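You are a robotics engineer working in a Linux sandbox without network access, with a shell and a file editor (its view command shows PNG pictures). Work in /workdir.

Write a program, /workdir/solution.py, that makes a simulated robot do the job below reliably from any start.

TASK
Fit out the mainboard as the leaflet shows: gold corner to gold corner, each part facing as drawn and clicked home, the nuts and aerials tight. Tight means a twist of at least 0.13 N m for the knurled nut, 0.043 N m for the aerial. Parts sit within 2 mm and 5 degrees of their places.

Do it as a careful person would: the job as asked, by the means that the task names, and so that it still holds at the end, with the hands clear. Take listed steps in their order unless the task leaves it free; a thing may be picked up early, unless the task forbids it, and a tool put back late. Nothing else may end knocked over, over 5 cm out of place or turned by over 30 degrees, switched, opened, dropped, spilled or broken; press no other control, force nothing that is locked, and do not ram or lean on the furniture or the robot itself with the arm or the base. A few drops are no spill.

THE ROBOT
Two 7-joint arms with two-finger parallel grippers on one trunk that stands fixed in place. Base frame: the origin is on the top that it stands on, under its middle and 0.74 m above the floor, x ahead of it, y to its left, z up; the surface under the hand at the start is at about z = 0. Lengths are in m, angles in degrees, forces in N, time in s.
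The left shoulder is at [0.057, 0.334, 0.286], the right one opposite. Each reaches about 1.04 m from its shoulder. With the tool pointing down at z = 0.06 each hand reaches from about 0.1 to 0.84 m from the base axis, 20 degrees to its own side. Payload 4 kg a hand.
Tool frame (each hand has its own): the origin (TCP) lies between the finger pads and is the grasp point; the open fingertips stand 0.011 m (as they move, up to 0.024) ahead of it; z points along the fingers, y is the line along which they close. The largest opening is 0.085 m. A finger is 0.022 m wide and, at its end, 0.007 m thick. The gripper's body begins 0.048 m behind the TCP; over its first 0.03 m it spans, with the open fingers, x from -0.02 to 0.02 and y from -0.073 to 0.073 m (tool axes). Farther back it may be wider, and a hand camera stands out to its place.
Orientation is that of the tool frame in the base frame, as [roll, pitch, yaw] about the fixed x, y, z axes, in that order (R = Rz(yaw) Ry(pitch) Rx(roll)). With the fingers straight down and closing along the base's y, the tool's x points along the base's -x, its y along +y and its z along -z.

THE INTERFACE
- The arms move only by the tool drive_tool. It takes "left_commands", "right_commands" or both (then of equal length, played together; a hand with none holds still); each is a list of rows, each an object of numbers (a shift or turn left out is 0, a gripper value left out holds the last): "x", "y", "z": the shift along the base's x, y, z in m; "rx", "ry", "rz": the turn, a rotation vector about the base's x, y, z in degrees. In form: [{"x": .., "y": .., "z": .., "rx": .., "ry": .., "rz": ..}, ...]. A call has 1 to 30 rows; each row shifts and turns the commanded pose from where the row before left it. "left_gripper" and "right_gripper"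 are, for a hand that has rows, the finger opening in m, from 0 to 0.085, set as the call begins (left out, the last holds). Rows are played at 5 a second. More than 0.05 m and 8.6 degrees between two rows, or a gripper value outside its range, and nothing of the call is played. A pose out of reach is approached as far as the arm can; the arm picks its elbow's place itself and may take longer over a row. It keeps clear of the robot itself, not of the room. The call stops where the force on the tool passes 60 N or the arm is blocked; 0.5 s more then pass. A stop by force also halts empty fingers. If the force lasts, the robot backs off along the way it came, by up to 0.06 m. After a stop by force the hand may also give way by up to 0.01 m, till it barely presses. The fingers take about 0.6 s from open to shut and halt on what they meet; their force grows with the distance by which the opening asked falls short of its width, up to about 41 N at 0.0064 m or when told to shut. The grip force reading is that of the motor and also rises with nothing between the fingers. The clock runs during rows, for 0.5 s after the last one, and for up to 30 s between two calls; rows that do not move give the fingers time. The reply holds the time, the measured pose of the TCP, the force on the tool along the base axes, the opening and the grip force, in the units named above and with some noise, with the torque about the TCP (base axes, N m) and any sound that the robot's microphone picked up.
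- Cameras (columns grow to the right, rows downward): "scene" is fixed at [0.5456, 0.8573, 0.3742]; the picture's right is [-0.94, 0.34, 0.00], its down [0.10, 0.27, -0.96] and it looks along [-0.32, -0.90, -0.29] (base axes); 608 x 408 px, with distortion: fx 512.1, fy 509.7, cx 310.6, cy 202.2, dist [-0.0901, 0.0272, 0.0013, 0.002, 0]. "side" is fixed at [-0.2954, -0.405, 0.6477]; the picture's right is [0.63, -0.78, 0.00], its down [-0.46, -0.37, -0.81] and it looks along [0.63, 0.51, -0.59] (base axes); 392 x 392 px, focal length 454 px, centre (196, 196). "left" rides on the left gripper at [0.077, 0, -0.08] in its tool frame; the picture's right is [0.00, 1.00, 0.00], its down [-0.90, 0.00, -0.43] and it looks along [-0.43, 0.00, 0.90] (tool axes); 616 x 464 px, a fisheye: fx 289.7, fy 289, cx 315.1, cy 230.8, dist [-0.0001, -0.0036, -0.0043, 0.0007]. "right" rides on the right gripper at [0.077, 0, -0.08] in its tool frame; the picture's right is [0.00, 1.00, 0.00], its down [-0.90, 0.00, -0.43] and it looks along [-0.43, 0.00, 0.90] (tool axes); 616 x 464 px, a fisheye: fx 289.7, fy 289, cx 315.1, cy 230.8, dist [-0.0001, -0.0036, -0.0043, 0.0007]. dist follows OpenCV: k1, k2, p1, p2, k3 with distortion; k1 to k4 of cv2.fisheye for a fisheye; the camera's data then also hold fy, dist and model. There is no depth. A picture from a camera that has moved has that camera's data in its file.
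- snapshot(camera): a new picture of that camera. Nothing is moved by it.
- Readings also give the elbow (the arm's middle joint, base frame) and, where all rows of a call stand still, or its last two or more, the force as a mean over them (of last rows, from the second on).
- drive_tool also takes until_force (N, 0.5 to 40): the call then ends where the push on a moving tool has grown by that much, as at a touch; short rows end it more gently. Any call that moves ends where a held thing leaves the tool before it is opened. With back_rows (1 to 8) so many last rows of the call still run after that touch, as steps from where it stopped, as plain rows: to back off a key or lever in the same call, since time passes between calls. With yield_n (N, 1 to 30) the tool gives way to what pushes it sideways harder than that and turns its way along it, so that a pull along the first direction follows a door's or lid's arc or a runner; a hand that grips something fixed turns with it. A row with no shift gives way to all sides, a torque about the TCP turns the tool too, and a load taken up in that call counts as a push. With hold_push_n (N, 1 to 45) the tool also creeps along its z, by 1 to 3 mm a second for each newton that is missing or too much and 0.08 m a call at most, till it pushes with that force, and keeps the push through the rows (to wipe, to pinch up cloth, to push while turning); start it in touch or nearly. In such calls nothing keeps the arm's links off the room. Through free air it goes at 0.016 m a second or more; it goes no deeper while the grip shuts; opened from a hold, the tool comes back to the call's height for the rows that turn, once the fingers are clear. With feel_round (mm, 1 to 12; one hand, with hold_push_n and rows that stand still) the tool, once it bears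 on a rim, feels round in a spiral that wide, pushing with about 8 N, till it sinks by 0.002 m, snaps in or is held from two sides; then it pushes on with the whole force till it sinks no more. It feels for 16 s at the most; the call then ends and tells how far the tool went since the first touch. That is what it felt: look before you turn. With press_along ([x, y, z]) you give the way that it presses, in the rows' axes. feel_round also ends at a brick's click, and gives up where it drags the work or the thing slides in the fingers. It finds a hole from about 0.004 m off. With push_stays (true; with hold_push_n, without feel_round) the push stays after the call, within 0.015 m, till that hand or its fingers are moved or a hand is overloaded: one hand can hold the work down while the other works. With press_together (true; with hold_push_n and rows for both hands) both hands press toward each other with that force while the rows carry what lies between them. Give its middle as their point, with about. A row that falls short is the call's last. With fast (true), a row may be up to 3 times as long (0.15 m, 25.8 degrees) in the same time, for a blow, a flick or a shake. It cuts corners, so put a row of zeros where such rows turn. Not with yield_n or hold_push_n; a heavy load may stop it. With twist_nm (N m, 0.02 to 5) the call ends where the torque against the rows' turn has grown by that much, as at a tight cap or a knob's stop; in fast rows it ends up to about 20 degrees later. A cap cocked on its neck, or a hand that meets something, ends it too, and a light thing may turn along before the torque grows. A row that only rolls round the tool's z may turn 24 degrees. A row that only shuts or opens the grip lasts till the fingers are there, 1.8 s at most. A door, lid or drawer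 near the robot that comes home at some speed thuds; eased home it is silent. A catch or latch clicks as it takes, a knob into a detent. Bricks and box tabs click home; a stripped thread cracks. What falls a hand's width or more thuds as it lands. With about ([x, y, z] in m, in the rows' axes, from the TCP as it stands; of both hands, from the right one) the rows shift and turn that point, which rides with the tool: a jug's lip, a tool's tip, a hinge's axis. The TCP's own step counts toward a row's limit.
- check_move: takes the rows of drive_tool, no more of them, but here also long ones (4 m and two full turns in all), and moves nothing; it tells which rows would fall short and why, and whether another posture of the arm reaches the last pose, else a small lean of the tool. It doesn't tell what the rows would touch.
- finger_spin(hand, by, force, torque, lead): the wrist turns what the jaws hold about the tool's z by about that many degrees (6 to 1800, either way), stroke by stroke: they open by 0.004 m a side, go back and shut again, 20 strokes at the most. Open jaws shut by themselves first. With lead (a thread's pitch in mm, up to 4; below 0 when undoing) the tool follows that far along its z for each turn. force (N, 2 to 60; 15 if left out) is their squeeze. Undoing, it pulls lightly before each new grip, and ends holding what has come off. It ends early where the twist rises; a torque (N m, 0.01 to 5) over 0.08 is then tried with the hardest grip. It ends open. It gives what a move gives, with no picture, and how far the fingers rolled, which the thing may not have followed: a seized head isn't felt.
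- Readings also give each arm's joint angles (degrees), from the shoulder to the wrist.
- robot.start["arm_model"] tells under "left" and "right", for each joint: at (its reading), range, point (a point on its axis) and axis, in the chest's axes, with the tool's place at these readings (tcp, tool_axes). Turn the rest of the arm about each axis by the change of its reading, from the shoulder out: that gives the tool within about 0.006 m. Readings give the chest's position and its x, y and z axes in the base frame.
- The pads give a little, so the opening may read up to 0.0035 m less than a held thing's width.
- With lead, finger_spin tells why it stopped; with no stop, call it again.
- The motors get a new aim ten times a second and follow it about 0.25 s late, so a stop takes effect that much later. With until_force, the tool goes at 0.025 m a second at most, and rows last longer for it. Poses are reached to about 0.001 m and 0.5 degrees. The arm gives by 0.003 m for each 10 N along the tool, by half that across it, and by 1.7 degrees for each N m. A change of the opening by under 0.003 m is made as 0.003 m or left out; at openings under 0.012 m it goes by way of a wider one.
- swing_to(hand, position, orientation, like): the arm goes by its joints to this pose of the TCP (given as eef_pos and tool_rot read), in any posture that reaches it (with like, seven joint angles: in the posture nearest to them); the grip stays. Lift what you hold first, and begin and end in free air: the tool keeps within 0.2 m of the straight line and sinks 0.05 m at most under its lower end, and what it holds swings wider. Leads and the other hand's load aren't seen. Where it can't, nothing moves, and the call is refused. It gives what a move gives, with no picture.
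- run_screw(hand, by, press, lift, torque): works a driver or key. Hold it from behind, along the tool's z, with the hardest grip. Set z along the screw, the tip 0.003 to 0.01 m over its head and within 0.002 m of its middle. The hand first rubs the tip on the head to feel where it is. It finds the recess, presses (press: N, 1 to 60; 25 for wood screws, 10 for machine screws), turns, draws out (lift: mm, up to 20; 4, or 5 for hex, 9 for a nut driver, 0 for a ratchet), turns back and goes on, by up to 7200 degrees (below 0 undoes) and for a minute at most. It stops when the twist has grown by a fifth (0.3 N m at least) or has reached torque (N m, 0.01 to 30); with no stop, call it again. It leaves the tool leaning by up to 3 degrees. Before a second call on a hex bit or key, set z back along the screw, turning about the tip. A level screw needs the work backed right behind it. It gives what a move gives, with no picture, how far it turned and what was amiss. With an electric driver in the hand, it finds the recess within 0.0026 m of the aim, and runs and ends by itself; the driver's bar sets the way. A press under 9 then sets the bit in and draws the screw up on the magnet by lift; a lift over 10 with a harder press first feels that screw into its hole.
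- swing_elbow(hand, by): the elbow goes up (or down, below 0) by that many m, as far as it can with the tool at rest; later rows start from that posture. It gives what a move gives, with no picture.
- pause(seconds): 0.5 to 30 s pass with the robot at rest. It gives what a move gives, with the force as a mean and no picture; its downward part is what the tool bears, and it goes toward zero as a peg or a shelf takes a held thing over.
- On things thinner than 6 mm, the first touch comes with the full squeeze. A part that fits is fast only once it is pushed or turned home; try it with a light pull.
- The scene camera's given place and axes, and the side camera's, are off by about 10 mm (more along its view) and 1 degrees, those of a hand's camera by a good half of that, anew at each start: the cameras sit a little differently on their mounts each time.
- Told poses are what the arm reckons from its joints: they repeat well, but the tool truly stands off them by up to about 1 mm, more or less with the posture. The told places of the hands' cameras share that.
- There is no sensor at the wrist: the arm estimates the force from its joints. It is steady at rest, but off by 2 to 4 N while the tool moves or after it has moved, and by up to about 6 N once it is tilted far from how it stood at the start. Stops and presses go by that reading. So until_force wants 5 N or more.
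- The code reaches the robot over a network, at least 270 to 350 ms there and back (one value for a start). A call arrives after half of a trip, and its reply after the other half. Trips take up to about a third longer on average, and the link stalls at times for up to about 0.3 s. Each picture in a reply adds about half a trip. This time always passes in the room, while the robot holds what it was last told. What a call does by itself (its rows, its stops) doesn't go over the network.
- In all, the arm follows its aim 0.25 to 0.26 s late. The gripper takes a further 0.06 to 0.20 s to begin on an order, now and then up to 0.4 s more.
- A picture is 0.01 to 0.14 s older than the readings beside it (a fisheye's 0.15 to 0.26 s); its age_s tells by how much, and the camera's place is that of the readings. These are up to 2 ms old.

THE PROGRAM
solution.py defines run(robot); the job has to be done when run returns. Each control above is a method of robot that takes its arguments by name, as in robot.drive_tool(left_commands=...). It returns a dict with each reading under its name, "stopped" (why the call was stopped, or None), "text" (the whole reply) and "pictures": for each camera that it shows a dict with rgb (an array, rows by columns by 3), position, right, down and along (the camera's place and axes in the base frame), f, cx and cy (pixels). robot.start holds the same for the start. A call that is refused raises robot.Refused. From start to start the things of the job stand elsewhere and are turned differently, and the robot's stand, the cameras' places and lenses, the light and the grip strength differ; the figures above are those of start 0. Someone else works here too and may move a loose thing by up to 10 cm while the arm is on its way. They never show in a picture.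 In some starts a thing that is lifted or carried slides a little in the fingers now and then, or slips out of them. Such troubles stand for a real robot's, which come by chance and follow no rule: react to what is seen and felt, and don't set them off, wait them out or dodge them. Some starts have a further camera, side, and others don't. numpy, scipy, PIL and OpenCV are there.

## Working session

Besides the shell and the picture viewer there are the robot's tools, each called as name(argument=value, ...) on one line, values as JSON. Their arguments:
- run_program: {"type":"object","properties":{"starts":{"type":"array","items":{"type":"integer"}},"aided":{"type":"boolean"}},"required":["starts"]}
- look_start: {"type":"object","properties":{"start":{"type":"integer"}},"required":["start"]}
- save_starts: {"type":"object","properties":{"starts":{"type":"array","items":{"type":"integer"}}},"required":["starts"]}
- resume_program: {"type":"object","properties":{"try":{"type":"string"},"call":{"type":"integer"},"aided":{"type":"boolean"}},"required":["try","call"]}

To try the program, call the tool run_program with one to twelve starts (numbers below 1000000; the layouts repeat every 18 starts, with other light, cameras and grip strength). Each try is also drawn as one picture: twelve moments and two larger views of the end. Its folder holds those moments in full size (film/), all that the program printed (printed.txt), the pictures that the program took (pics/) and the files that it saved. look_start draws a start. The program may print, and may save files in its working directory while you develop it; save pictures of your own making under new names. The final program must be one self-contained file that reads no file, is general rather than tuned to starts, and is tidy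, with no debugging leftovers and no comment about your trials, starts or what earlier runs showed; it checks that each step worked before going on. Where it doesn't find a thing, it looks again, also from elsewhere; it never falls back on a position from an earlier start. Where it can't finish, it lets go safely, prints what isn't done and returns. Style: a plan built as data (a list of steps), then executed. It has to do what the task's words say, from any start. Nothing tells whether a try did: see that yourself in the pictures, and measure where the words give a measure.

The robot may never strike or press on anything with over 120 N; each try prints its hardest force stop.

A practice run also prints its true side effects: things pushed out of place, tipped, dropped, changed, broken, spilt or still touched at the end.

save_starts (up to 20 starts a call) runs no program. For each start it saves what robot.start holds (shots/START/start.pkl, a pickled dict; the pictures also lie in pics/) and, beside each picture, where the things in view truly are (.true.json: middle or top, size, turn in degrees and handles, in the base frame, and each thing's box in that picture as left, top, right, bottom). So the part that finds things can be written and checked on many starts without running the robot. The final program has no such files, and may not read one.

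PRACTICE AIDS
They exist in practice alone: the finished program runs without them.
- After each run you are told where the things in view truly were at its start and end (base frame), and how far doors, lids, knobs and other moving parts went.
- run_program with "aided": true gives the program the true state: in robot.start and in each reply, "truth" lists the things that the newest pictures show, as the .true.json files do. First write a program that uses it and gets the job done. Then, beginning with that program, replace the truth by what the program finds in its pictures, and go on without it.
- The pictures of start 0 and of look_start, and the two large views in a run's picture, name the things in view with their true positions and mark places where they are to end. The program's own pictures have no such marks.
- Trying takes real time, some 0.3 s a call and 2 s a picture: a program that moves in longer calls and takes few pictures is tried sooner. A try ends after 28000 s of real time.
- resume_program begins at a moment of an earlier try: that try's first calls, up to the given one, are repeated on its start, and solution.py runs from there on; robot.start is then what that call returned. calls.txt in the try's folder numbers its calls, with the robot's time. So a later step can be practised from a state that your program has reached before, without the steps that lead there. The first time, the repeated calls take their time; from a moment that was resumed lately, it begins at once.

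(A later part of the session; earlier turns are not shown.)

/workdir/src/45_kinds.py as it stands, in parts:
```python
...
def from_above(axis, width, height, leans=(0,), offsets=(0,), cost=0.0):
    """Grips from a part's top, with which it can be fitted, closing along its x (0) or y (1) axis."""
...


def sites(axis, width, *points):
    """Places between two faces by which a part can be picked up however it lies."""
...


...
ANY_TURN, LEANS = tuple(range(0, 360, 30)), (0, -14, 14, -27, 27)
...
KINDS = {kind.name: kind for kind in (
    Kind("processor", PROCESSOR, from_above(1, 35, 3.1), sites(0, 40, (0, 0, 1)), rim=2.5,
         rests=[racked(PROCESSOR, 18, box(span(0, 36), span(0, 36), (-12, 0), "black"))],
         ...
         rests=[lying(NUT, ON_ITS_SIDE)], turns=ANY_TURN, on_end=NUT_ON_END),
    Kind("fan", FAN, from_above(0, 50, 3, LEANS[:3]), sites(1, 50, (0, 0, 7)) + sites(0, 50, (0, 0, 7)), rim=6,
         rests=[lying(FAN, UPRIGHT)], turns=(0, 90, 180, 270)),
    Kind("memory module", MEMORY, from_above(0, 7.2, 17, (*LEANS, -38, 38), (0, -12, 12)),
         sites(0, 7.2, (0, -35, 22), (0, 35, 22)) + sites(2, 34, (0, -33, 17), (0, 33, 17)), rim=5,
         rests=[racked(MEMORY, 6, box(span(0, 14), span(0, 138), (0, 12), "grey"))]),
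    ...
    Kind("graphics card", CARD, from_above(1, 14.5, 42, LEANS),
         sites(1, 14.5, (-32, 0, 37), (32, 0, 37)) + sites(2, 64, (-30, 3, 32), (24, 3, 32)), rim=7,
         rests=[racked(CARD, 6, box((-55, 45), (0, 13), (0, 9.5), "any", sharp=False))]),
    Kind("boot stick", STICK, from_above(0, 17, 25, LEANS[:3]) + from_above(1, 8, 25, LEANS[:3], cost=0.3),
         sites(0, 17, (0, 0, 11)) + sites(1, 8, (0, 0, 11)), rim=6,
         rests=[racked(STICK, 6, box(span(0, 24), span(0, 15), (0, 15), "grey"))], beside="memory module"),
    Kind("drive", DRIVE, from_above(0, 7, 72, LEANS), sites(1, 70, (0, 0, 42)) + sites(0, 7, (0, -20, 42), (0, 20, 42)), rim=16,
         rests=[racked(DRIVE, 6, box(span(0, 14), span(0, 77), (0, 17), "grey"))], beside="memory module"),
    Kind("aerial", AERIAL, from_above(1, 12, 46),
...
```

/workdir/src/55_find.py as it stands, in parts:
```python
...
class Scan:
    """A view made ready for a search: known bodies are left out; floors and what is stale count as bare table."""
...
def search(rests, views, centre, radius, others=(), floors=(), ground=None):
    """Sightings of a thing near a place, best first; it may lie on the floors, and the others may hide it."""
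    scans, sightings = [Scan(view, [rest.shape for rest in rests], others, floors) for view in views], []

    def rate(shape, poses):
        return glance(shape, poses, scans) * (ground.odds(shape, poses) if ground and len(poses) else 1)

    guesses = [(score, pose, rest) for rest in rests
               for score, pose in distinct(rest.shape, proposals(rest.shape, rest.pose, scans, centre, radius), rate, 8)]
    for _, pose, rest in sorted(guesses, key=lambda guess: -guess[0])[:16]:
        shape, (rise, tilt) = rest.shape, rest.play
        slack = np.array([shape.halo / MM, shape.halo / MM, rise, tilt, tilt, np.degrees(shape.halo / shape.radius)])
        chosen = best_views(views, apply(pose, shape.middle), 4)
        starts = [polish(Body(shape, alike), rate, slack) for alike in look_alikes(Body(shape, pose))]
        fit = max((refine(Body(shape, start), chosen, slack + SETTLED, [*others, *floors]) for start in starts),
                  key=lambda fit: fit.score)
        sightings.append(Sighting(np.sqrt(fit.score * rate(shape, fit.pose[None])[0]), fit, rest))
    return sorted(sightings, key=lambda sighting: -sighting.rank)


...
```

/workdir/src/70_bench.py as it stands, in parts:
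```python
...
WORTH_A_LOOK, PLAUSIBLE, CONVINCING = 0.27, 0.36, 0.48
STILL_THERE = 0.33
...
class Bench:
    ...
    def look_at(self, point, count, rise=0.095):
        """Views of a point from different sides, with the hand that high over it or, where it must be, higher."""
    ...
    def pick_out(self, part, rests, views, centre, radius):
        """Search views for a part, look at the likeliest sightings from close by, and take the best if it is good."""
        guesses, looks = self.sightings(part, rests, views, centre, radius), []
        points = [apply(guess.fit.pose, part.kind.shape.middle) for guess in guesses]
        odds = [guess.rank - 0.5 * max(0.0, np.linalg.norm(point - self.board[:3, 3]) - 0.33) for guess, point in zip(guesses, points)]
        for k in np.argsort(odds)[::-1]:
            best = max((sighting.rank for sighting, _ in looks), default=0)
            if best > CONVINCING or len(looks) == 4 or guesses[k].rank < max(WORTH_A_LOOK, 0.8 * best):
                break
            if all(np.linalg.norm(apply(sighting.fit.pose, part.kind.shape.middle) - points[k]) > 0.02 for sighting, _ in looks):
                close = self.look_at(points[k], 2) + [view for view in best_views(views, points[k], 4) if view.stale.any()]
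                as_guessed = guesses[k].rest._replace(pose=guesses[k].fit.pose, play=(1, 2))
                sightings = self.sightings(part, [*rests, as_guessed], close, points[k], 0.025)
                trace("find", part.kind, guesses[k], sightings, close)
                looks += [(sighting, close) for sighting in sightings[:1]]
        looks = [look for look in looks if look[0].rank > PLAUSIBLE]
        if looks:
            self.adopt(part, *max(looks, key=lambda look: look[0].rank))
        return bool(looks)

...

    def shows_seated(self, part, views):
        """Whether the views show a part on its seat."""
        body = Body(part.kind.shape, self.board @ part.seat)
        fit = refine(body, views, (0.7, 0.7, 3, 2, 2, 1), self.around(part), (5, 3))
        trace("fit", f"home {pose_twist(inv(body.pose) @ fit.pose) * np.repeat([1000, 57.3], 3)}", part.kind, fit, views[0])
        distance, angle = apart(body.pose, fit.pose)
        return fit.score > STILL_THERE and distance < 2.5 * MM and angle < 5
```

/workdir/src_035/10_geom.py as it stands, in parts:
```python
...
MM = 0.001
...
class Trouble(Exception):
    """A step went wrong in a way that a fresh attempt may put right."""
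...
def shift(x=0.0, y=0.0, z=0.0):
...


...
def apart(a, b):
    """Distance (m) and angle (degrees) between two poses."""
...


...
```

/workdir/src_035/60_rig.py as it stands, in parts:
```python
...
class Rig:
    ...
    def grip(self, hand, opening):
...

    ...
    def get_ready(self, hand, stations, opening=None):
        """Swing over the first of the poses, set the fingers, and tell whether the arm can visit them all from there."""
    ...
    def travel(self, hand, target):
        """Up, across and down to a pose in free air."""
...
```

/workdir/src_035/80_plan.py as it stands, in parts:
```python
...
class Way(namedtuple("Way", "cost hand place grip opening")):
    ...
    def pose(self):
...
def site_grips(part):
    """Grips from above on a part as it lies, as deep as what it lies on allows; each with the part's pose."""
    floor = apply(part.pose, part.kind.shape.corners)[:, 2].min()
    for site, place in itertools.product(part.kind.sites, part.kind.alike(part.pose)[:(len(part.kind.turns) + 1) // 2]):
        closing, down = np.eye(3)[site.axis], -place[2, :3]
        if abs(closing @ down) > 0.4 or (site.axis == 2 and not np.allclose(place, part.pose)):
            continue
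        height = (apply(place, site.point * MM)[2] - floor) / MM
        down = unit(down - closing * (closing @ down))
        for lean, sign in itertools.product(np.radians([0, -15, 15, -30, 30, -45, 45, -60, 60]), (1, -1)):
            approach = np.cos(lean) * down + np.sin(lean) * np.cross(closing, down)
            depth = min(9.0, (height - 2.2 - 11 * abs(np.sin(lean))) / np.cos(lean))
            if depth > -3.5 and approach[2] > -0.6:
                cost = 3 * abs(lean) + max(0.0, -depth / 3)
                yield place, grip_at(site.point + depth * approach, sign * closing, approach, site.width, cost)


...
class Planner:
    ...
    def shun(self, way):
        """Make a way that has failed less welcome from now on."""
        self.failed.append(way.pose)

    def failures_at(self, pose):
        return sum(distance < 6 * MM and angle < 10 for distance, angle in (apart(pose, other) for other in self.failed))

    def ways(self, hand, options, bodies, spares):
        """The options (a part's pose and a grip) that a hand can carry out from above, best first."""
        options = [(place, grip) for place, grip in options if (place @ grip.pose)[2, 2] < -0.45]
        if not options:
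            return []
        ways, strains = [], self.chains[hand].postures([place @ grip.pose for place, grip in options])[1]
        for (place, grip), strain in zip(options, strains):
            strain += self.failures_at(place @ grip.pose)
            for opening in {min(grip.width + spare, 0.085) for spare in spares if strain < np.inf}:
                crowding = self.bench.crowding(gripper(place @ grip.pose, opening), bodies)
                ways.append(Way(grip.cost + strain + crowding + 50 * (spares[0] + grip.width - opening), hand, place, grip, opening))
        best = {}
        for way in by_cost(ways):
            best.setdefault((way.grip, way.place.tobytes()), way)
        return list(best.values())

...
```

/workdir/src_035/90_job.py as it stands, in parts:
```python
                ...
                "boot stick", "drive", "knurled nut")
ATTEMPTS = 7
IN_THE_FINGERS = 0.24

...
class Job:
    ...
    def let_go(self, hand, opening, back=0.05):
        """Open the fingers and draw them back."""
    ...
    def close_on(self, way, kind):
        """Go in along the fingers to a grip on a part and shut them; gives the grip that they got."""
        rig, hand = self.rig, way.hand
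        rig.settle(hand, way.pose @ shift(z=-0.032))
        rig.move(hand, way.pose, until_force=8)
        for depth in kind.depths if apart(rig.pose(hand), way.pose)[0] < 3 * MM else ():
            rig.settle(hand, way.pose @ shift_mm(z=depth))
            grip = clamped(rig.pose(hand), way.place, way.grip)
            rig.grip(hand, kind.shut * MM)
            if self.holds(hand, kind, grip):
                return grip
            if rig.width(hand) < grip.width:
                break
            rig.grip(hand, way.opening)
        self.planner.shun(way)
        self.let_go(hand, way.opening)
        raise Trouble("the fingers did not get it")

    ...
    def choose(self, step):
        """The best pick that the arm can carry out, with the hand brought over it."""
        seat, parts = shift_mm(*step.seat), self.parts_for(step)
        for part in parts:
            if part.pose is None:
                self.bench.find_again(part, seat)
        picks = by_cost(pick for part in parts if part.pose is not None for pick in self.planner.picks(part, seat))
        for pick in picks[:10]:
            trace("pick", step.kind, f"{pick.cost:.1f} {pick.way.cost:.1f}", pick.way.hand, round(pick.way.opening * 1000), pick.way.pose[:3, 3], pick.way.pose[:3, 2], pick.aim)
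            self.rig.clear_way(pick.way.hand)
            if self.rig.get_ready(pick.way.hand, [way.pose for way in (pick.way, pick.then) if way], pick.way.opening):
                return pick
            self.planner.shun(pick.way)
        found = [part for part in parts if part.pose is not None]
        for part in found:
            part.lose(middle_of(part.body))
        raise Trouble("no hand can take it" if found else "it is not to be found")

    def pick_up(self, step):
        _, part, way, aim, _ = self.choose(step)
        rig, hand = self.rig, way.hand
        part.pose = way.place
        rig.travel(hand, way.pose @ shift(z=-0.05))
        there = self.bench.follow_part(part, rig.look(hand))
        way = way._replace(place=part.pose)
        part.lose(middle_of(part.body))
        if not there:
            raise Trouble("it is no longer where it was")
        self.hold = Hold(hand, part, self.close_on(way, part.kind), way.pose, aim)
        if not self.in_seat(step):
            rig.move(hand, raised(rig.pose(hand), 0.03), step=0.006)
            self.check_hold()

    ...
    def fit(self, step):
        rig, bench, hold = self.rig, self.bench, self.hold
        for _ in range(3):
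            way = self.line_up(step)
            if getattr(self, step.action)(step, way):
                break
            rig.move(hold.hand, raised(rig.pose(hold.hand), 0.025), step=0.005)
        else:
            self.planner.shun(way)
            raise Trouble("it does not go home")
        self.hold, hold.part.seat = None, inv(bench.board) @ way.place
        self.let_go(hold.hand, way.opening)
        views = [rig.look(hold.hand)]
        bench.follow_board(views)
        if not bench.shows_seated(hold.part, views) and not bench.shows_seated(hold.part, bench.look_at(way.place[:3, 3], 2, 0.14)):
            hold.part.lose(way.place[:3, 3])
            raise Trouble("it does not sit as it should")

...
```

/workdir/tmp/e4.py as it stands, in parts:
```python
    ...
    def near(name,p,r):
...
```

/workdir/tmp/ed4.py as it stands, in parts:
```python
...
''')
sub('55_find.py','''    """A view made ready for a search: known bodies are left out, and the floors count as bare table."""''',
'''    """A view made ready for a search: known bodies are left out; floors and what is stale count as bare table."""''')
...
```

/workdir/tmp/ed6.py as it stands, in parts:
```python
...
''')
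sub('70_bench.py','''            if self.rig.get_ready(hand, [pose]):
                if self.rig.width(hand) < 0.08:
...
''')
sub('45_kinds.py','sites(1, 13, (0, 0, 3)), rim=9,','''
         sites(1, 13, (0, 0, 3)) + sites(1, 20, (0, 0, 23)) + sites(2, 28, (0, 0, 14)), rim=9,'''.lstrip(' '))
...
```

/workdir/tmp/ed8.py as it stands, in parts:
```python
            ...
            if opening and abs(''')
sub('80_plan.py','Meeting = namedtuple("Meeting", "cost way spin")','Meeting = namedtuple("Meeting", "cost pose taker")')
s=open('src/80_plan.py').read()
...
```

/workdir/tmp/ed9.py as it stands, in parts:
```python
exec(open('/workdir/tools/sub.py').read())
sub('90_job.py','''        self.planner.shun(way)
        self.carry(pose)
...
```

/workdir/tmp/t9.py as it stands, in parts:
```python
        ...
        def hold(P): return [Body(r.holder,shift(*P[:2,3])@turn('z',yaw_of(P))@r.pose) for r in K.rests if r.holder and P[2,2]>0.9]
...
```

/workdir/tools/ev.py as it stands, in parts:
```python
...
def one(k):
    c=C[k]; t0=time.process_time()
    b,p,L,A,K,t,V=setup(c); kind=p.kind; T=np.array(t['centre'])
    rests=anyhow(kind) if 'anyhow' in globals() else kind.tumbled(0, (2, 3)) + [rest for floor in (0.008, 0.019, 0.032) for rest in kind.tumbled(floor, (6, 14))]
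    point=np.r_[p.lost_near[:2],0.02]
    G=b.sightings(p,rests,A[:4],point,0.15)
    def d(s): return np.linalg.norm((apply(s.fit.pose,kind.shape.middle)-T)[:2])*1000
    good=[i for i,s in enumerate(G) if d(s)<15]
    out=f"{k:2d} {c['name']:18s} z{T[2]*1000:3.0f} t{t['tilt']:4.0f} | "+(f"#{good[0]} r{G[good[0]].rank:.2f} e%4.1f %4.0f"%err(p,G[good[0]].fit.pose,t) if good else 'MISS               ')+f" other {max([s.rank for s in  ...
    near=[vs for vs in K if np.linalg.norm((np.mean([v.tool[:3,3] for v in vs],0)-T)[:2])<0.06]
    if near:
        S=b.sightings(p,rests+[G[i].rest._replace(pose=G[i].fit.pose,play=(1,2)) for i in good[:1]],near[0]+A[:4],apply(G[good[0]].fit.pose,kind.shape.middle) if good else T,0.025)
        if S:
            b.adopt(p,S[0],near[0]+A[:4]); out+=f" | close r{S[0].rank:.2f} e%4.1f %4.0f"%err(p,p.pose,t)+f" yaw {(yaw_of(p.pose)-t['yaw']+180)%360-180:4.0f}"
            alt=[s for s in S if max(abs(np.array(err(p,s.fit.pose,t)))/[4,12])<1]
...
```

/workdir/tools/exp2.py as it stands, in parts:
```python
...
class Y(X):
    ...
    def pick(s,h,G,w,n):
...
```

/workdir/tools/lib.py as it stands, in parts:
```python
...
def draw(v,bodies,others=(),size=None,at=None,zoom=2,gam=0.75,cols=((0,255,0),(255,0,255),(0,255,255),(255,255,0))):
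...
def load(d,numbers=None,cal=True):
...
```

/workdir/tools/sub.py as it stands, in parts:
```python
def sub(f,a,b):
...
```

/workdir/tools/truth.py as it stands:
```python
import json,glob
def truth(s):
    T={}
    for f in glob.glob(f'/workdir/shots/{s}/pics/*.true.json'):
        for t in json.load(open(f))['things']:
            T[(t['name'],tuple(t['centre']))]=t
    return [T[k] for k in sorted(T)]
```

```bash
cd /workdir && python3 - <<'E'
exec(open('/workdir/tools/sub.py').read())
sub('70_bench.py','''                as_guessed = guesses[k].rest._replace(pose=guesses[k].fit.pose, play=(1, 2))
                sightings = self.sightings(part, [*rests, as_guessed], close, points[k], 0.025)''','''                sightings = self.sightings(part, rests, close, points[k], 0.025)''')
sub('55_find.py','''    scans, sightings = [Scan(view, [rest.shape for rest in rests], others, floors) for view in views], []
''','''    compared, sightings = [view for view in views if view.stale.any()], []
    scans = [Scan(view, [rest.shape for rest in rests], others, floors) for view in compared or views]
''')
sub('/workdir/tools/ev.py','''rests+[G[i].rest._replace(pose=G[i].fit.pose,play=(1,2)) for i in good[:1]],near[0]''','rests,near[0]')
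E
export OMP_NUM_THREADS=1 OPENBLAS_NUM_THREADS=1; (python3 tools/ev.py '035_*' > tmp/ev.txt 2>&1 &)
grep -v '^  look\|^BOARD\|^FIT held\|^AGAIN' runs/035_start15/log.txt | awk '/STEP.*graphics/{f=1} f' | sed 's/ q\[[^]]*\]//' | grep -v 'swing\|pause' | cut -c1-170 | sed -n 20,75p
```

```text
TROUBLE forced drop
    5863 drive l n1 {'left_gripper': 0.0245} p[425.5  -4.2 104.6] Fz-0.3 w24.8 
    5865 drive l n5  p[425.2  -4.1 154.7] Fz-0.2 w24.8 
    5867 drive l n5  p[425.3  -4.2 330.5] Fz-0.6 w24.8 
    5872 drive l n1 {'left_gripper': 0.085} p[230.3  27.9 330. ] Fz0.0 w85.1 
    5875 drive l n5  p[230.3  28.  221.7] Fz-0.7 w85.1 
    5885 drive l n3  p[255.6  27.8 222. ] Fz-0.2 w85.1 
    5889 drive l n4  p[256.3  28.8 329. ] Fz-0.5 w85.1 
    5895 drive l n5  p[252.  -16.9 199.3] Fz-1.0 w85.1 
    5898 drive l n2  p[251.5 -17.5 210. ] Fz-1.4 w85.1 
    5904 drive l n3  p[203.3 -11.4 196. ] Fz-0.3 w85.1 
    5908 drive l n4  p[203.9 -11.5 330.4] Fz-0.4 w85.1 
    5915 drive l n5  p[236.4  31.1 207.7] Fz-0.9 w85.1 
    5918 drive l n4  p[235.7  32.2 329.3] Fz-0.1 w85.1 
    5929 drive r n1 {'right_gripper': 0.085} p[292.6  69.9 329.7] Fz0.8 w84.8 
    5931 drive r n5  p[292.3  70.  185.6] Fz2.5 w84.8 
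    5940 drive r n2  p[292.2  69.9 210.8] Fz-0.1 w84.8 
    5947 drive r n5  p[416.5   3.8 109. ] Fz1.0 w84.8 
    5950 drive r n4  p[416.5   3.9 210.6] Fz2.7 w84.8 
    5964 drive r n5  p[386.8  11.5 109.3] Fz2.4 w84.8 
FIND graphics card v[334, 335] guess 0.75 close 0.70 o0.68 c0.91 at [403.  11.  14.] err [-0.  -0.6 -1.3] yaw 0 tilt 86/87
FOUND graphics card 11s at [403.  12.  14.] err [-0.1 -0.5 -1.3] yaw 0 tilt 90/87
PICK graphics card 13.7 6.8 left 80 [0.4  0.04 0.03] [-0. -0. -1.] pass
    5978 drive r n6  p[387.8  10.7 329.9] Fz2.2 w84.8 
    5990 drive l n1 {'left_gripper': 0.08} p[400.8  41.4 329.6] Fz-0.5 w80.5 
    5993 drive l n7  p[401.1  41.7  75.6] Fz0.5 w80.5 
FIT hover graphics card v336 s0.77 o0.63 c0.93 at [402.  12.  14.] err [-0.7 -0.4 -0.6] yaw 0 tilt 90/87
    5996 drive l n2  p[401.2  41.4  58.3] Fz-0.5 w80.5 
    5997 drive l n2  p[400.1  42.1  58. ] Fz-1.1 w80.5 
    5998 drive l n2  p[400.9  41.9  58.2] Fz-0.9 w80.5 
    6000 drive l n2  p[400.6  41.4  58.3] Fz-1.8 w80.5 
    6002 drive l n3 {'until_force': 8} p[400.6  41.5  39.8] Fz-0.7 w80.5 stopped in row 2 (left hand): UF
    6003 drive l n1 {'left_gripper': 0.0805} p[400.7  41.4  40.2] Fz-0.7 w80.5 
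    6004 drive l n5  p[400.4  41.5  90.9] Fz-0.3 w80.5 
TROUBLE the fingers did not get it
    6007 drive l n7  p[400.6  41.9 329.3] Fz0.1 w80.5 
    6012 drive l n1 {'left_gripper': 0.085} p[230.6  27.7 330.5] Fz-0.2 w85.1 
    6014 drive l n5  p[230.   27.6 220.7] Fz-0.6 w85.1 
    6025 drive l n3  p[256.1  27.6 221.2] Fz-1.2 w85.1 
    6028 drive l n4  p[256.6  28.  330.2] Fz0.0 w85.1 
    6034 drive l n5  p[251.7 -17.  200.1] Fz-0.4 w85.1 
    6038 drive l n4  p[251.5 -17.2 330.2] Fz-1.3 w85.1 
    6045 drive l n5  p[236.5  32.  207.6] Fz-1.2 w85.1 
    6049 drive l n4  p[236.3  31.7 329.7] Fz-1.1 w85.1 
    6062 drive r n5  p[242.3  39.8 192.2] Fz2.6 w84.8 
    6065 drive r n2  p[241.8  40.  210. ] Fz0.7 w84.8 
    6070 drive r n3  p[291.5  69.8 185.4] Fz1.8 w84.8 
    6080 drive r n2  p[291.9  69.7 210.6] Fz0.9 w84.8 
    6086 drive r n5  p[415.5   4.  108.7] Fz2.9 w84.8 
    6089 drive r n4  p[415.7   4.2 209.8] Fz1.4 w84.8 
    6102 drive r n5  p[388.8  11.4 108.4] Fz3.5 w84.8 
FIND graphics card v[343, 344] guess 0.74 close 0.68 o0.66 c0.90 at [403.  11.  14.] err [ 0.1 -0.6 -1.1] yaw 0 tilt 86/87
FOUND graphics card 10s at [403.  12.  14.] err [ 0.1 -0.5 -1.1] yaw 0 tilt 90/87
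PICK graphics card 13.8 6.4 right 80 [0.4  0.04 0.03] [-0. -0. -1.] pass
    6116 drive r n4  p[388.2  10.9 210.4] Fz0.4 w84.8 
    6123 drive r n1 {'right_gripper': 0.08} p[401.2  42.1 210. ] Fz1.9 w79.9 
```

```bash
cd /workdir && cat > tmp/r2.py <<'E'
exec(open('/workdir/tools/lib.py').read())
d=sys.argv[1]; V=load(d,list(map(int,sys.argv[2:])))
ims=[cv2.resize(draw(v,[],zoom=1),None,fx=1.2,fy=1.2) for v in V]
while len(ims)%2: ims.append(ims[0]*0)
cv2.imwrite('tmp/a.png',np.vstack([np.hstack(ims[i:i+2]) for i in range(0,len(ims),2)]))
E
python3 tmp/r2.py runs/035_start15 334 335 336 333
```

```text
(no output)
```

View /workdir/tmp/a.png

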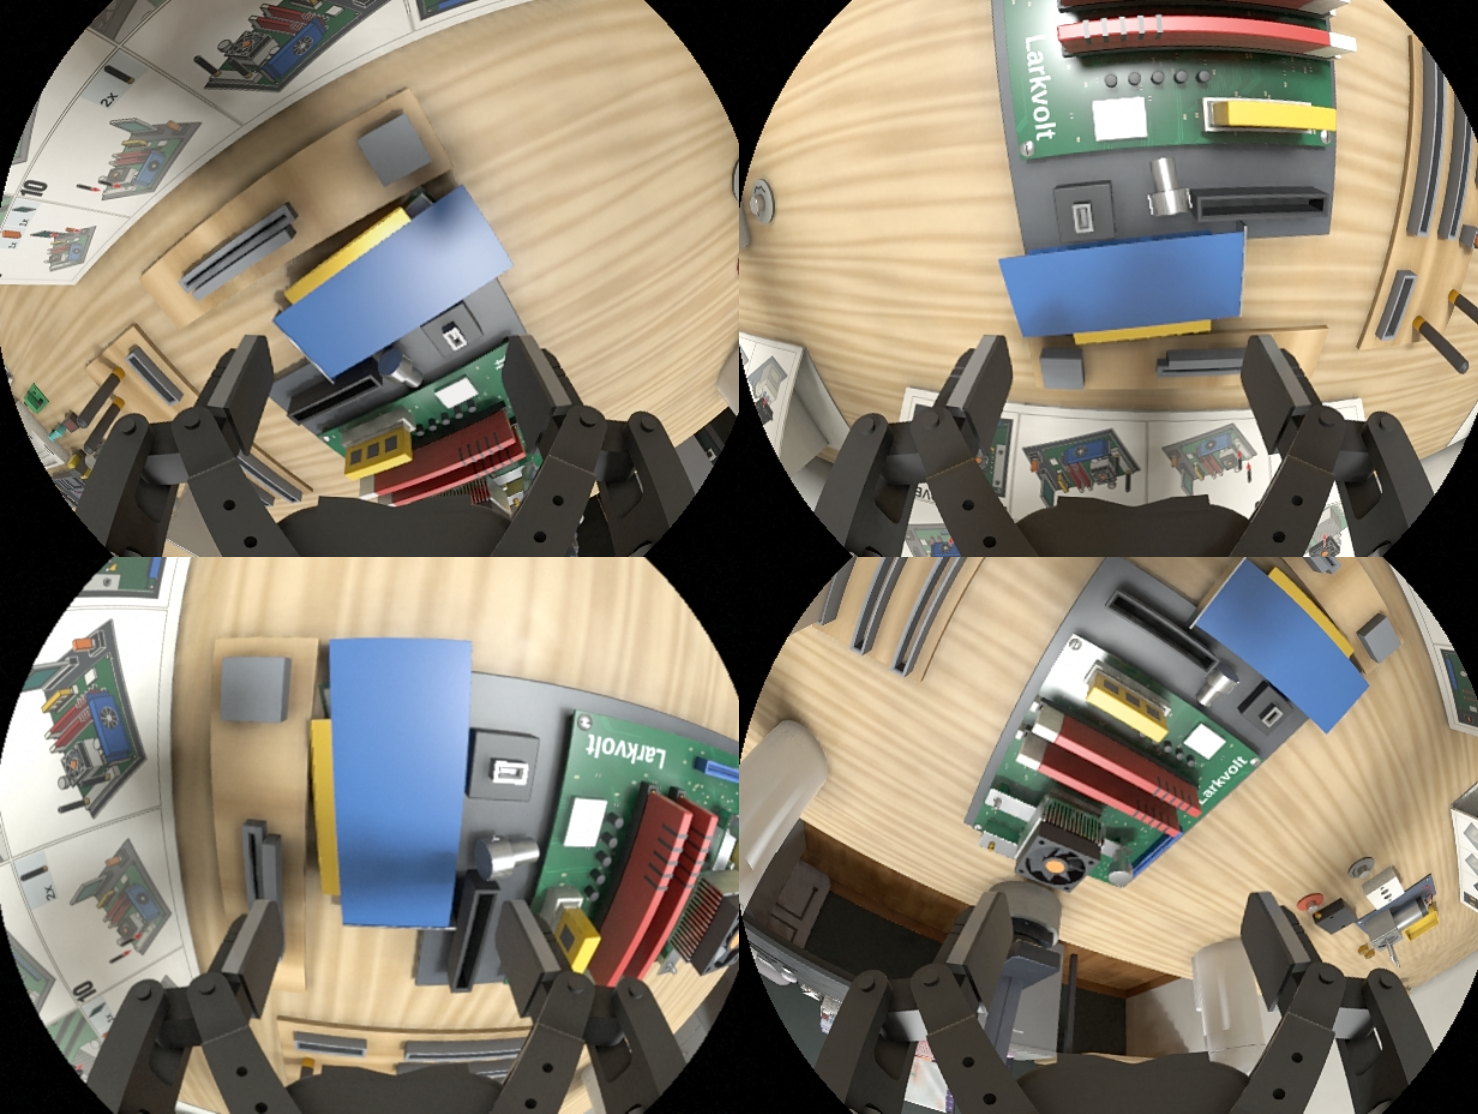

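```bash
cd /workdir && for s in 12 13 14 15; do echo "== $s"; grep -v '^    \|^  look\|^BOARD\|^FIT held\|^AGAIN\|^CARRY\|^GAP' runs/035_start$s/log.txt | awk '/^STEP/{f=($0~/nut/)} f' | grep -v '^FIND\|^FIT' | cut -c1-130 | awk '{if(!(p=="PICK" && $1=="PICK"))print; p=$1}' | head -44; done
```

```text
== 12
STEP Step(kind='knurled nut', seat=(-62, -42, 33), action='screw', amount=0.18)
PICK knurled nut 11.5 5.2 left 29 [ 0.04 -0.23  0.03] [-0.06 -0.5  -0.87] pass
MEETING 1.4 [0.41 0.06 0.1 ] [-0.    0.87 -0.5 ] [-0.   -0.87 -0.5 ]
DROP knurled nut 12 37 [ 183. -131.   57.] 
TROUBLE forced drop
FOUND knurled nut 10s at [ 168. -123.   10.] err [-0.1  1.1  0.5] yaw -135 tilt 78/78
PICK knurled nut 16.5 8.7 right 29 [ 0.06 -0.22  0.03] [ 0.69 -0.13 -0.71] pass
DROP knurled nut 5 45 [ 120. -141.   49.] 
TROUBLE forced drop
FOUND knurled nut 9s at [ 109. -161.    8.] err [ 0.8  0.1 -0.7] yaw -140 tilt 74/78
PICK knurled nut 11.1 4.8 left 29 [ 0.09 -0.16  0.03] [ 0.49 -0.11 -0.87] pass
TROUBLE it cannot be taken there with this grip
PICK knurled nut 8.1 0.5 left 29 [0.5  0.18 0.03] [-0. -0. -1.] pass
MEETING 3.2 [0.41 0.06 0.16] [ 0.3   0.64 -0.71] [-0.3  -0.64 -0.71]
STEP Step(kind='knurled nut', seat=(-62, 74, 33), action='screw', amount=0.18)
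TROUBLE no hand can take it
FOUND knurled nut 11s at [ 168. -123.   10.] err [0.1 1.3 0.8] yaw -135 tilt 80/78
PICK knurled nut 28.4 14.8 left 44 [ 0.16 -0.12  0.03] [ 0.48 -0.2  -0.85] move
TROUBLE the left hand is 46 mm and 0 degrees from where it should be
PICK knurled nut 28.3 14.8 left 44 [ 0.16 -0.12  0.03] [ 0.48 -0.2  -0.85] move
TROUBLE the left hand is 56 mm and 0 degrees from where it should be
PICK knurled nut 28.4 14.8 left 44 [ 0.16 -0.12  0.03] [ 0.48 -0.2  -0.85] move
TROUBLE the left hand is 57 mm and 0 degrees from where it should be
PICK knurled nut 28.4 14.8 left 44 [ 0.16 -0.12  0.03] [ 0.48 -0.2  -0.85] move
TROUBLE the left hand is 47 mm and 0 degrees from where it should be
PICK knurled nut 28.5 14.9 left 44 [ 0.16 -0.12  0.03] [ 0.48 -0.2  -0.85] move
TROUBLE the left hand is 34 mm and 0 degrees from where it should be
PICK knurled nut 28.5 14.9 left 44 [ 0.16 -0.12  0.03] [ 0.48 -0.2  -0.85] move
TROUBLE the left hand is 35 mm and 0 degrees from where it should be
FAILED knurled nut
== 13
STEP Step(kind='knurled nut', seat=(-62, -42, 33), action='screw', amount=0.18)
PICK knurled nut 7.1 0.7 right 29 [ 0.49 -0.23  0.03] [-0.  0. -1.] pass
MEETING 1.3 [ 0.38 -0.19  0.05] [-0.03 -0.71 -0.71] [-0.03  0.71 -0.71]
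DROP knurled nut 40 45 [270.  89.  77.] 
TROUBLE forced drop
FOUND knurled nut 14s at [265.  78.  59.] err [-0.1 -0.6 27.2] yaw 168 tilt 175/0
PICK knurled nut 8.6 1.4 right 29 [ 0.31 -0.26  0.03] [-0.26  0.04 -0.97] pass
MEETING 2.1 [ 0.34 -0.19  0.07] [-0.21 -0.79 -0.57] [-0.21  0.79 -0.57]
DROP knurled nut 25 30 [264.  76. 109.] 
TROUBLE forced drop
FOUND knurled nut 8s at [298.  61.  41.] err [-0.8  0.6  9.1] yaw 145 tilt 174/180
PICK knurled nut 12.1 0.2 left 29 [0.27 0.08 0.09] [ 0.01  0.02 -1.  ] pass
TROUBLE it is no longer where it was
FOUND knurled nut 10s at [265.  82.  57.] err [ 0.3  2.6 25.4] yaw -38 tilt 166/0
PICK knurled nut 11.7 1.0 right 29 [0.27 0.08 0.08] [-0.04  0.01 -1.  ] pass
TROUBLE the fingers did not get it
FOUND knurled nut 10s at [266.  80.  58.] err [ 0.5  1.5 26.1] yaw 57 tilt 170/0
PICK knurled nut 11.8 0.4 left 29 [0.27 0.08 0.08] [-0.  0. -1.] pass
TROUBLE it is no longer where it was
FOUND knurled nut 14s at [263.  80.  58.] err [-1.7  1.  26.2] yaw -66 tilt 174/0
PICK knurled nut 12.3 0.4 left 29 [0.26 0.08 0.08] [-0.01 -0.06 -1.  ] pass
TROUBLE the fingers did not get it
FOUND knurled nut 10s at [265.  81.  58.] err [ 0.1  1.9 26.1] yaw 149 tilt 170/0
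PICK knurled nut 12.1 0.6 left 29 [0.27 0.08 0.08] [ 0.02 -0.01 -1.  ] pass
TROUBLE it is no longer where it was
FAILED knurled nut
STEP Step(kind='knurled nut', seat=(-62, 74, 33), action='screw', amount=0.18)
FOUND knurled nut 9s at [264.  80.  58.] err [-0.7  0.9 26.4] yaw 158 tilt 180/0
PICK knurled nut 12.6 1.6 right 29 [0.3  0.06 0.07] [ 0.   -0.09 -1.  ] pass
TROUBLE the fingers did not get it
FOUND knurled nut 10s at [299.  61.  41.] err [-0.5  0.2  9.1] yaw 136 tilt 174/180
PICK knurled nut 12.1 0.2 left 29 [0.26 0.08 0.08] [-0. -0. -1.] pass
TROUBLE it is no longer where it was
FOUND knurled nut 15s at [264.  80.  58.] err [-1.3  0.7 26. ] yaw -61 tilt 180/0
PICK knurled nut 12.6 0.2 left 29 [0.26 0.08 0.08] [-0. -0. -1.] pass
TROUBLE it is no longer where it was
FOUND knurled nut 10s at [349.   8.  32.] err [ 50.2 -53.5  -0.3] yaw -1 tilt 60/180
PICK knurled nut 12.3 1.0 right 29 [0.3  0.06 0.07] [ 0.05 -0.1  -0.99] pass
MEETING 6.4 [ 0.34 -0.19  0.2 ] [-0.01 -1.   -0.01] [-0.01  1.   -0.01]
TROUBLE it does not get tight
FOUND knurled nut 10s at [382.  62.  27.] err [ 0.6 -0.6 -0. ] yaw -44 tilt 80/78
PICK knurled nut 11.3 5.1 right 19 [0.39 0.07 0.05] [-0.21 -0.15 -0.97] pass
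MEETING 1.2 [ 0.34 -0.19  0.06] [-0.23 -0.74 -0.64] [-0.23  0.74 -0.64]
== 14
STEP Step(kind='knurled nut', seat=(-62, -42, 33), action='screw', amount=0.18)
PICK knurled nut 10.0 3.6 left 29 [ 0.2  -0.21  0.03] [-0.26 -0.04 -0.97] pass
MEETING 1.5 [0.47 0.1  0.1 ] [ 0.21  0.79 -0.57] [ 0.21 -0.79 -0.57]
DROP knurled nut 3 31 [ 218. -166.   49.] 
TROUBLE forced drop
FOUND knurled nut 10s at [ 208. -182.    9.] err [-0.1 -0.2 -0.4] yaw 107 tilt 83/78
PICK knurled nut 14.4 7.0 left 29 [ 0.15 -0.27  0.03] [-0.26 -0.04 -0.97] pass
MEETING 2.3 [0.15 0.   0.07] [-0.69  0.61 -0.4 ] [-0.69 -0.61 -0.4 ]
DROP knurled nut 0 23 [ 157. -266.   39.] 
TROUBLE forced drop
FOUND knurled nut 7s at [ 143. -268.    8.] err [-1.3 -1.1 -1. ] yaw -135 tilt 79/78
PICK knurled nut 15.2 2.4 right 36 [ 0.2  -0.18  0.03] [-0.26 -0.04 -0.97] move
MEETING 1.6 [ 0.41 -0.26  0.05] [ 0.   -0.71 -0.71] [ 0.    0.71 -0.71]
STEP Step(kind='knurled nut', seat=(-62, 74, 33), action='screw', amount=0.18)
PICK knurled nut 22.8 9.0 left 29 [ 0.14 -0.27  0.03] [-0.26 -0.04 -0.97] move
MEETING 1.9 [0.47 0.1  0.08] [-0.1  -0.73 -0.67] [ 0.49  0.55 -0.67]
== 15
STEP Step(kind='knurled nut', seat=(-62, -42, 33), action='screw', amount=0.18)
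PICK knurled nut 7.3 0.7 right 29 [ 0.37 -0.1   0.03] [-0. -0. -1.] pass
MEETING 1.4 [ 0.34 -0.13  0.06] [-0.22 -0.71 -0.67] [-0.22  0.71 -0.67]
DROP knurled nut 40 46 [193. -24.  76.] 
TROUBLE forced drop
FOUND knurled nut 9s at [237.   4.  25.] err [ 0.7  1.  -7.1] yaw -70 tilt 10/180
PICK knurled nut 0.6 0.4 right 36 [ 0.24 -0.    0.05] [ 0.03  0.16 -0.99] fit
TROUBLE the fingers did not get it
FOUND knurled nut 9s at [238.   6.  25.] err [ 0.5  1.  -6.7] yaw 3 tilt 10/180
PICK knurled nut 0.8 0.5 right 36 [0.24 0.   0.05] [ 0.09  0.15 -0.98] fit
TROUBLE the fingers did not get it
FOUND knurled nut 11s at [236.   7.  40.] err [-1.5  0.2  7.5] yaw -131 tilt 170/180
PICK knurled nut 8.2 1.9 right 29 [ 0.23 -0.12  0.03] [-0. -0. -1.] pass
MEETING 1.4 [ 0.38 -0.1   0.05] [-0.03 -0.71 -0.71] [-0.03  0.71 -0.71]
DROP knurled nut 16 52 [ 285. -126.   54.] 
TROUBLE forced drop
FOUND knurled nut 10s at [ 271. -108.    9.] err [ 0.3 -0.5 -1.4] yaw 90 tilt 90/90
PICK knurled nut 7.7 1.3 right 29 [ 0.27 -0.1   0.02] [ 0. -0. -1.] pass
MEETING 1.4 [ 0.38 -0.1   0.05] [-0.03 -0.71 -0.71] [-0.03  0.71 -0.71]
STEP Step(kind='knurled nut', seat=(-62, 74, 33), action='screw', amount=0.18)
PICK knurled nut 11.5 0.4 left 29 [0.23 0.01 0.07] [ 0.    0.01 -1.  ] pass
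MEETING 6.4 [ 0.38 -0.1   0.13] [ 0.04  1.   -0.08] [ 0.04 -1.   -0.08]
TROUBLE it does not get tight
FOUND knurled nut 12s at [178. 133.  13.] err [ 0.2  0.  -0. ] yaw -83 tilt 105/103
PICK knurled nut 17.8 4.6 right 36 [0.18 0.15 0.03] [ 0.02 -0.26 -0.97] move
MEETING 2.5 [ 0.38 -0.1   0.05] [-0.03 -0.71 -0.71] [-0.03  0.71 -0.71]
TROUBLE stopped in row 15 (left hand): the held thing left the tool
FOUND knurled nut 24s at [351.  -5.  33.] err [-13.2 -29.1  15.5] yaw -81 tilt 90/78
PICK knurled nut 10.0 2.2 right 29 [ 0.35 -0.02  0.05] [-0.01  0.26 -0.97] pass
TROUBLE the fingers did not get it
FOUND knurled nut 21s at [350.  -7.  34.] err [-14.2 -30.8  16.9] yaw -81 tilt 90/78
PICK knurled nut 9.6 1.9 right 29 [ 0.35 -0.02  0.05] [-0.01  0.26 -0.97] pass
TROUBLE it is no longer where it was
FOUND knurled nut 21s at [349.  -8.  33.] err [-15.1 -32.3  16. ] yaw -80 tilt 99/78
PICK knurled nut 10.8 2.8 right 29 [ 0.35 -0.03  0.05] [-0.03  0.5  -0.87] pass
TROUBLE it is no longer where it was
FOUND knurled nut 22s at [350.  -6.  36.] err [-14.4 -30.5  18.7] yaw 92 tilt 90/78
PICK knurled nut 8.7 1.6 left 29 [ 0.35 -0.02  0.05] [-0. -0. -1.] pass
TROUBLE it is no longer where it was
FOUND knurled nut 19s at [349.  -9.  34.] err [-14.9 -33.   16.9] yaw -82 tilt 98/78
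PICK knurled nut 10.2 2.3 right 29 [ 0.35 -0.02  0.05] [-0.    0.26 -0.97] pass
TROUBLE it is no longer where it was
FAILED knurled nut
```

```bash
cd /workdir && grep -n -m1 -B8 -A12 '46 mm and 0' runs/035_start12/log.txt | cut -c1-330; cat tmp/ev.txt | awk '$1==6||$1==9||$1==21||$1==25||$1==27||$1==28||$1==31'
```

```text
839-  look 137 left
840-FIND knurled nut v[136, 137] guess 0.53 close 0.53 o0.34 c0.82 at [ 168. -123.   10.] err [0.  1.2 0.9] yaw -126 tilt 80/78
841-FOUND knurled nut 11s at [ 168. -123.   10.] err [0.1 1.3 0.8] yaw -135 tilt 80/78
842-PICK knurled nut 28.4 14.8 left 44 [ 0.16 -0.12  0.03] [ 0.48 -0.2  -0.85] move
843-    2441 drive l n7  p[ 153.4 -123.   330.5] q[ 63  23 -24  75   9  84  94] Fz-0.8 w84.9 
844-    2444 swing l n0  p[ 157.3 -118.5  330.3] q[93 13 -5 96 34 67 72] Fz0.2 w84.9 
845-    2445 drive l n1 {'left_gripper': 0.044} p[ 157.4 -118.6  329.9] q[93 13 -5 96 35 66 72] Fz-0.8 w44.4 
846-    2450 drive l n8  p[ 134.2 -107.8  116.9] q[ 66  43 -52 116  76  68  20] Fz-1.1 w44.4 left hand out of reach, approached as far as the arm can: row 7 (row 7: the arm would meet the robot's body; short by 0.012 m and 0.0 degrees)
847:TROUBLE the left hand is 46 mm and 0 degrees from where it should be
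848-    2452 drive l n6  p[ 134.5 -107.3  330.4] q[ 54  24 -67  96  54  83  52] Fz-2.6 w44.4 
849-    2458 swing l n0  p[300.  560.1 359.8] q[-16   2  29  95  -1  83   5] Fz-1.4 w44.4 
850-    2464 swing r n0  p[ 280.2 -124.2  329.7] q[  31   -1  -12  103    0   77 -102] Fz-1.8 w85.2 
851-    2467 drive r n5  p[ 280.8 -124.6  221.8] q[  31    6  -13  118    1   57 -105] Fz-0.5 w85.2 
852-  look 138 right
853-    2470 drive r n4  p[ 280.5 -124.2  329.6] q[  30    0  -12  103    0   78 -103] Fz-1.4 w85.2 
854-    2477 swing r n0  p[280.1 -98.7 329.6] q[ 53   2   8 101   0  78  14] Fz-3.1 w85.2 
855-    2479 drive r n5  p[281.  -98.2 221.9] q[ 52   8   6 115  -1  57  15] Fz-0.6 w85.2 
856-  look 139 right
857-BOARD v138 s0.60 [-0.05  0.07 -0.08 -0.04 -0.01  0.01]
858-PICK knurled nut 28.3 14.8 left 44 [ 0.16 -0.12  0.03] [ 0.48 -0.2  -0.85] move
859-    2488 drive r n4  p[280.6 -97.9 329.7] q[ 52   2   5 101   0  78  14] Fz-0.8 w85.2 
 6 035_12/201 memory  z 25 t  72 | #0 r0.39 e12.9  -58 other 0.27 | close r0.56 e 1.2   -1 yaw   -0 (true r0.56) 14s
```

```bash
cd /workdir && grep -v '^    \|^  look\|^BOARD\|^AGAIN\|^CARRY' runs/035_start13/log.txt | awk '/^STEP/{f=($0~/sink/)} f' | cut -c1-200 | tail -22;  grep -h '^FIT home' runs/03[1-4]*/log.txt runs/029*/log.txt | sed 's/.*\] \([a-z ]*\) v[0-9]* s\([0-9.]*\) .*/\1 \2/' | awk '{k=$1; v=$NF; a[k]=a[k]" "v} END{for(k in a) print k, a[k]}' | python3 -c "
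import sys,numpy as np
for l in sys.stdin:
    w=l.split(); v=np.array(list(map(float,w[1:]))); print(w[0],len(v),np.sort(v)[:5],np.median(v))"
```

```text
FOUND heat sink 16s at [337.  93.  76.] err [ 7.2  5.6 30.4] yaw 11 tilt 52/11
PICK heat sink 1.6 1.6 left 70 [0.33 0.09 0.08] [ 0.74  0.27 -0.61] fit
FIT hover heat sink v118 s0.33 o0.14 c0.75 at [338.  92.  76.] err [ 7.9  4.9 30.3] yaw 8 tilt 52/11
TROUBLE it is no longer where it was
FIND heat sink v[125, 126] guess 0.35 close 0.38 o0.15 c0.56 at [325.  85.  49.] err [-5.4 -1.8  3.2] yaw 82 tilt 69/11
FIND heat sink v[127, 128] guess 0.34 close 0.43 o0.17 c0.66 at [336.  80.  38.] err [ 5.6 -7.1 -8.2] yaw -169 tilt 50/11
FOUND heat sink 14s at [335.  81.  39.] err [ 5.4 -6.1 -7. ] yaw -171 tilt 43/11
PICK heat sink 1.7 0.7 right 70 [0.34 0.07 0.05] [ 0.01  0.68 -0.73] fit
FIT hover heat sink v129 s0.32 o0.20 c0.50 at [336.  80.  39.] err [ 5.7 -7.1 -7.4] yaw 11 tilt 43/11
TROUBLE it is no longer where it was
FIND heat sink v[136, 137] guess 0.39 close 0.36 o0.21 c0.39 at [335.  87.  62.] err [ 5.3  0.2 16.3] yaw 175 tilt 111/11
FIND heat sink v[138, 139] guess 0.35 close 0.45 o0.24 c0.76 at [322.  85.  43.] err [-8.  -1.6 -3.3] yaw 2 tilt 28/11
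FOUND heat sink 18s at [323.  86.  43.] err [-7.4 -1.1 -3.2] yaw 1 tilt 28/11
PICK heat sink 1.4 1.4 left 70 [0.32 0.09 0.06] [ 0.47  0.06 -0.88] fit
PICK heat sink 1.4 1.4 left 70 [0.32 0.09 0.06] [ 0.47  0.06 -0.88] fit
PICK heat sink 1.9 1.1 left 70 [0.32 0.09 0.06] [ 0.25  0.02 -0.97] fit
FIT hover heat sink v140 s0.45 o0.25 c0.82 at [322.  85.  43.] err [-7.8 -1.9 -3.4] yaw 1 tilt 28/11
FIT held 0.36 [0.34 0.32 0.33 0.33 0.34 0.32 0.32] d[ 4.57 -0.26 14.99  0.24  1.06 -0.27] heat sink v141 s0.39 o0.19 c0.81 at [329. 101.  85.] err [-17.   -1.6 -13.1] yaw 1 tilt 1/17
FIT held 0.39 [0.39 0.35 0.36 0.37 0.34 0.35 0.33] d[ 0.6  -0.07 -0.27  0.12  0.25 -0.14] heat sink v142 s0.39 o0.19 c0.79 at [336. 102.  71.] err [-16.8  -1.5 -13.1] yaw 1 tilt 1/17
GAP 9.3 (0.4)
GAP -15.6
FIT home [ 0.12  0.05  1.31 -0.03 -0.2   0.13] heat sink v143 s0.42 o0.26 c0.68 at [336. 102.  49.] err [-15.9  -0.9  -1. ] yaw -0 tilt 0/13
processor 13 [0.47 0.63 0.66 0.66 0.67] 0.68
heat 13 [0.55 0.57 0.58 0.61 0.63] 0.67
fan 10 [0.45 0.47 0.48 0.49 0.53] 0.53
drive 9 [0.38 0.5  0.54 0.55 0.55] 0.55
graphics 9 [0.57 0.57 0.58 0.59 0.65] 0.65
power 9 [0.54 0.59 0.59 0.61 0.71] 0.71
aerial 17 [0.46 0.53 0.53 0.54 0.54] 0.57
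memory 19 [0.62 0.63 0.64 0.64 0.64] 0.69
knurled 24 [0.43 0.44 0.44 0.45 0.47] 0.53
boot 9 [0.52 0.54 0.54 0.55 0.57] 0.57
```

```bash
cd /workdir && cat tmp/ev.txt | awk '$1==9||$1==21||$1==25||$1==27||$1==28||$1==31'; python3 - <<'E'
exec(open('/workdir/tools/sub.py').read())
sub('45_kinds.py','from_above(1, 35, 3.1), sites(0, 40, (0, 0, 1)), rim=2.5,','from_above(1, 35, 3.1) + from_above(0, 35, 3.1, cost=1.5),\n         sites(0, 40, (0, 0, 1)) + sites(1, 40, (0, 0, 1)), rim=2.5,')
sub('45_kinds.py','''sites(1, 50, (0, 0, 7)) + sites(0, 50, (0, 0, 7)), rim=6,
         rests''','''
         sites(0, 50, (0, 0, 7)) + sites(2, 14, (17, 0, 7), (-17, 0, 7), (0, 17, 7), (0, -17, 7)), rim=6,
         rests''')
sub('45_kinds.py','LEANS[:3]), \n','LEANS[:3]),\n')
sub('45_kinds.py','''sites(0, 7.2, (0, -35, 22), (0, 35, 22)) + sites(2, 34, (0, -33, 17), (0, 33, 17)), rim=5,''','''sites(0, 7.2, *[(0, y, 20) for y in (-53, -35, 35, 53)]) + sites(2, 34, *[(0, y, 17) for y in range(-51, 52, 17)]), rim=5,''')
sub('45_kinds.py','''sites(1, 14.5, (-32, 0, 37), (32, 0, 37)) + sites(2, 64, (-30, 3, 32), (24, 3, 32)), rim=7,''','''sites(1, 14.5, (-32, 0, 37), (32, 0, 37)) + sites(2, 64, *[(x, 3, 32) for x in (-36, -16, 4, 24)]) + sites(2, 55, (48, 3, 36.5)), rim=7,''')
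sub('45_kinds.py','''sites(0, 17, (0, 0, 11)) + sites(1, 8, (0, 0, 11)), rim=6,''','''sites(0, 17, (0, 0, 11), (0, 0, 30)) + sites(1, 8, (0, 0, 11), (0, 0, 30)) + sites(2, 42, (0, 0, 21)), rim=6,''')
sub('45_kinds.py','''from_above(0, 7, 72, LEANS), sites(1, 70, (0, 0, 42)) + sites(0, 7, (0, -20, 42), (0, 20, 42)), rim=16,''','''from_above(0, 7, 72, LEANS),
         sites(1, 70, *[(0, 0, z) for z in (22, 42, 62, 82)]) + sites(0, 7, (0, -20, 42), (0, 20, 42), (0, 0, 15)), rim=16,''')
sub('80_plan.py','''            depth = min(9.0, (height - 2.2 - 11 * abs(np.sin(lean))) / np.cos(lean))
            if depth > -3.5 and approach[2] > -0.6:
                cost = 3 * abs(lean) + max(0.0, -depth / 3)
                yield''','''            deepest = min(9.0, (height - 2.2 - 11 * abs(np.sin(lean))) / np.cos(lean))
            for depth in [deepest] * (deepest > -3.5 and approach[2] > -0.6) + [1.5] * (deepest > 4 and approach[2] > -0.6):
                cost = 3 * abs(lean) + max(0.0, -depth / 3) + (depth < deepest)
                yield''')
sub('80_plan.py','''        """Make a way that has failed less welcome from now on."""''','''        """Make a way less welcome from now on, and others that put the fingers in the same places."""''')
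sub('80_plan.py','''        return sum(distance < 6 * MM and angle < 10 for distance, angle in (apart(pose, other) for other in self.failed))''','''        alike = [other for other in self.failed
                 if np.linalg.norm((pose - other)[:3] @ [0, 0, 0.02, 1]) < 8 * MM and abs(pose[:3, 1] @ other[:3, 1]) > 0.9]
        return sum(1.5 if apart(pose, other)[1] < 10 else 0.7 for other in alike)''')
sub('80_plan.py','''            strain += self.failures_at(place @ grip.pose)
''','''            strain += self.failures_at(place @ grip.pose)
''')
sub('90_job.py','''            if self.rig.get_ready(pick.way.hand, [way.pose for way in (pick.way, pick.then) if way], pick.way.opening):
                return pick
            self.planner.shun(pick.way)''','''            self.planner.shun(pick.way)
            stations = [pick.way.pose, pick.way.pose @ shift(z=-HOVER), *[way.pose for way in [pick.then] if way]]
            if self.rig.get_ready(pick.way.hand, stations, pick.way.opening):
                return pick''')
sub('90_job.py','rig.travel(hand, way.pose @ shift(z=-0.05))','rig.travel(hand, way.pose @ shift(z=-HOVER))')
sub('90_job.py','ATTEMPTS = 7\n','ATTEMPTS = 9\nHOVER = 0.05\n')
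sub('90_job.py','''        self.planner.shun(way)
        self.let_go(hand, way.opening)
        raise Trouble("the fingers did not get it")''','''        self.planner.shun(way)
        self.let_go(hand, way.opening)
        raise Trouble("the fingers did not get it")''')
sub('90_job.py','''        if not bench.shows_seated(hold.part, views) and not bench.shows_seated(hold.part, bench.look_at(way.place[:3, 3], 2, 0.14)):''','''        if (not bench.shows_seated(hold.part, views, CONVINCING)
                and not bench.shows_seated(hold.part, views + bench.look_at(way.place[:3, 3], 2, 0.14), STILL_THERE)):''')
sub('70_bench.py','''    def shows_seated(self, part, views):
        """Whether the views show a part on its seat."""''','''    def shows_seated(self, part, views, score):
        """Whether the views show a part on its seat, with a fit that scores this well."""''')
sub('70_bench.py','return fit.score > STILL_THERE and distance < 2.5 * MM and angle < 5','return fit.score > score and distance < 2.5 * MM and angle < 5')
E
grep -n 'Kind("fan"' -A3 src/45_kinds.py
```

```text
 9 035_13/149 knurle  z 32 t   0 | #0 r0.57 e 2.0    6 other 0.51 | close r0.58 e 1.2    0 yaw  -64 (true r0.58) 11s
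96:    Kind("fan", FAN, from_above(0, 50, 3, LEANS[:3]),
97-         sites(0, 50, (0, 0, 7)) + sites(2, 14, (17, 0, 7), (-17, 0, 7), (0, 17, 7), (0, -17, 7)), rim=6,
98-         rests=[lying(FAN, UPRIGHT)], turns=(0, 90, 180, 270)),
99-    Kind("memory module", MEMORY, from_above(0, 7.2, 17, (*LEANS, -38, 38), (0, -12, 12)),
```

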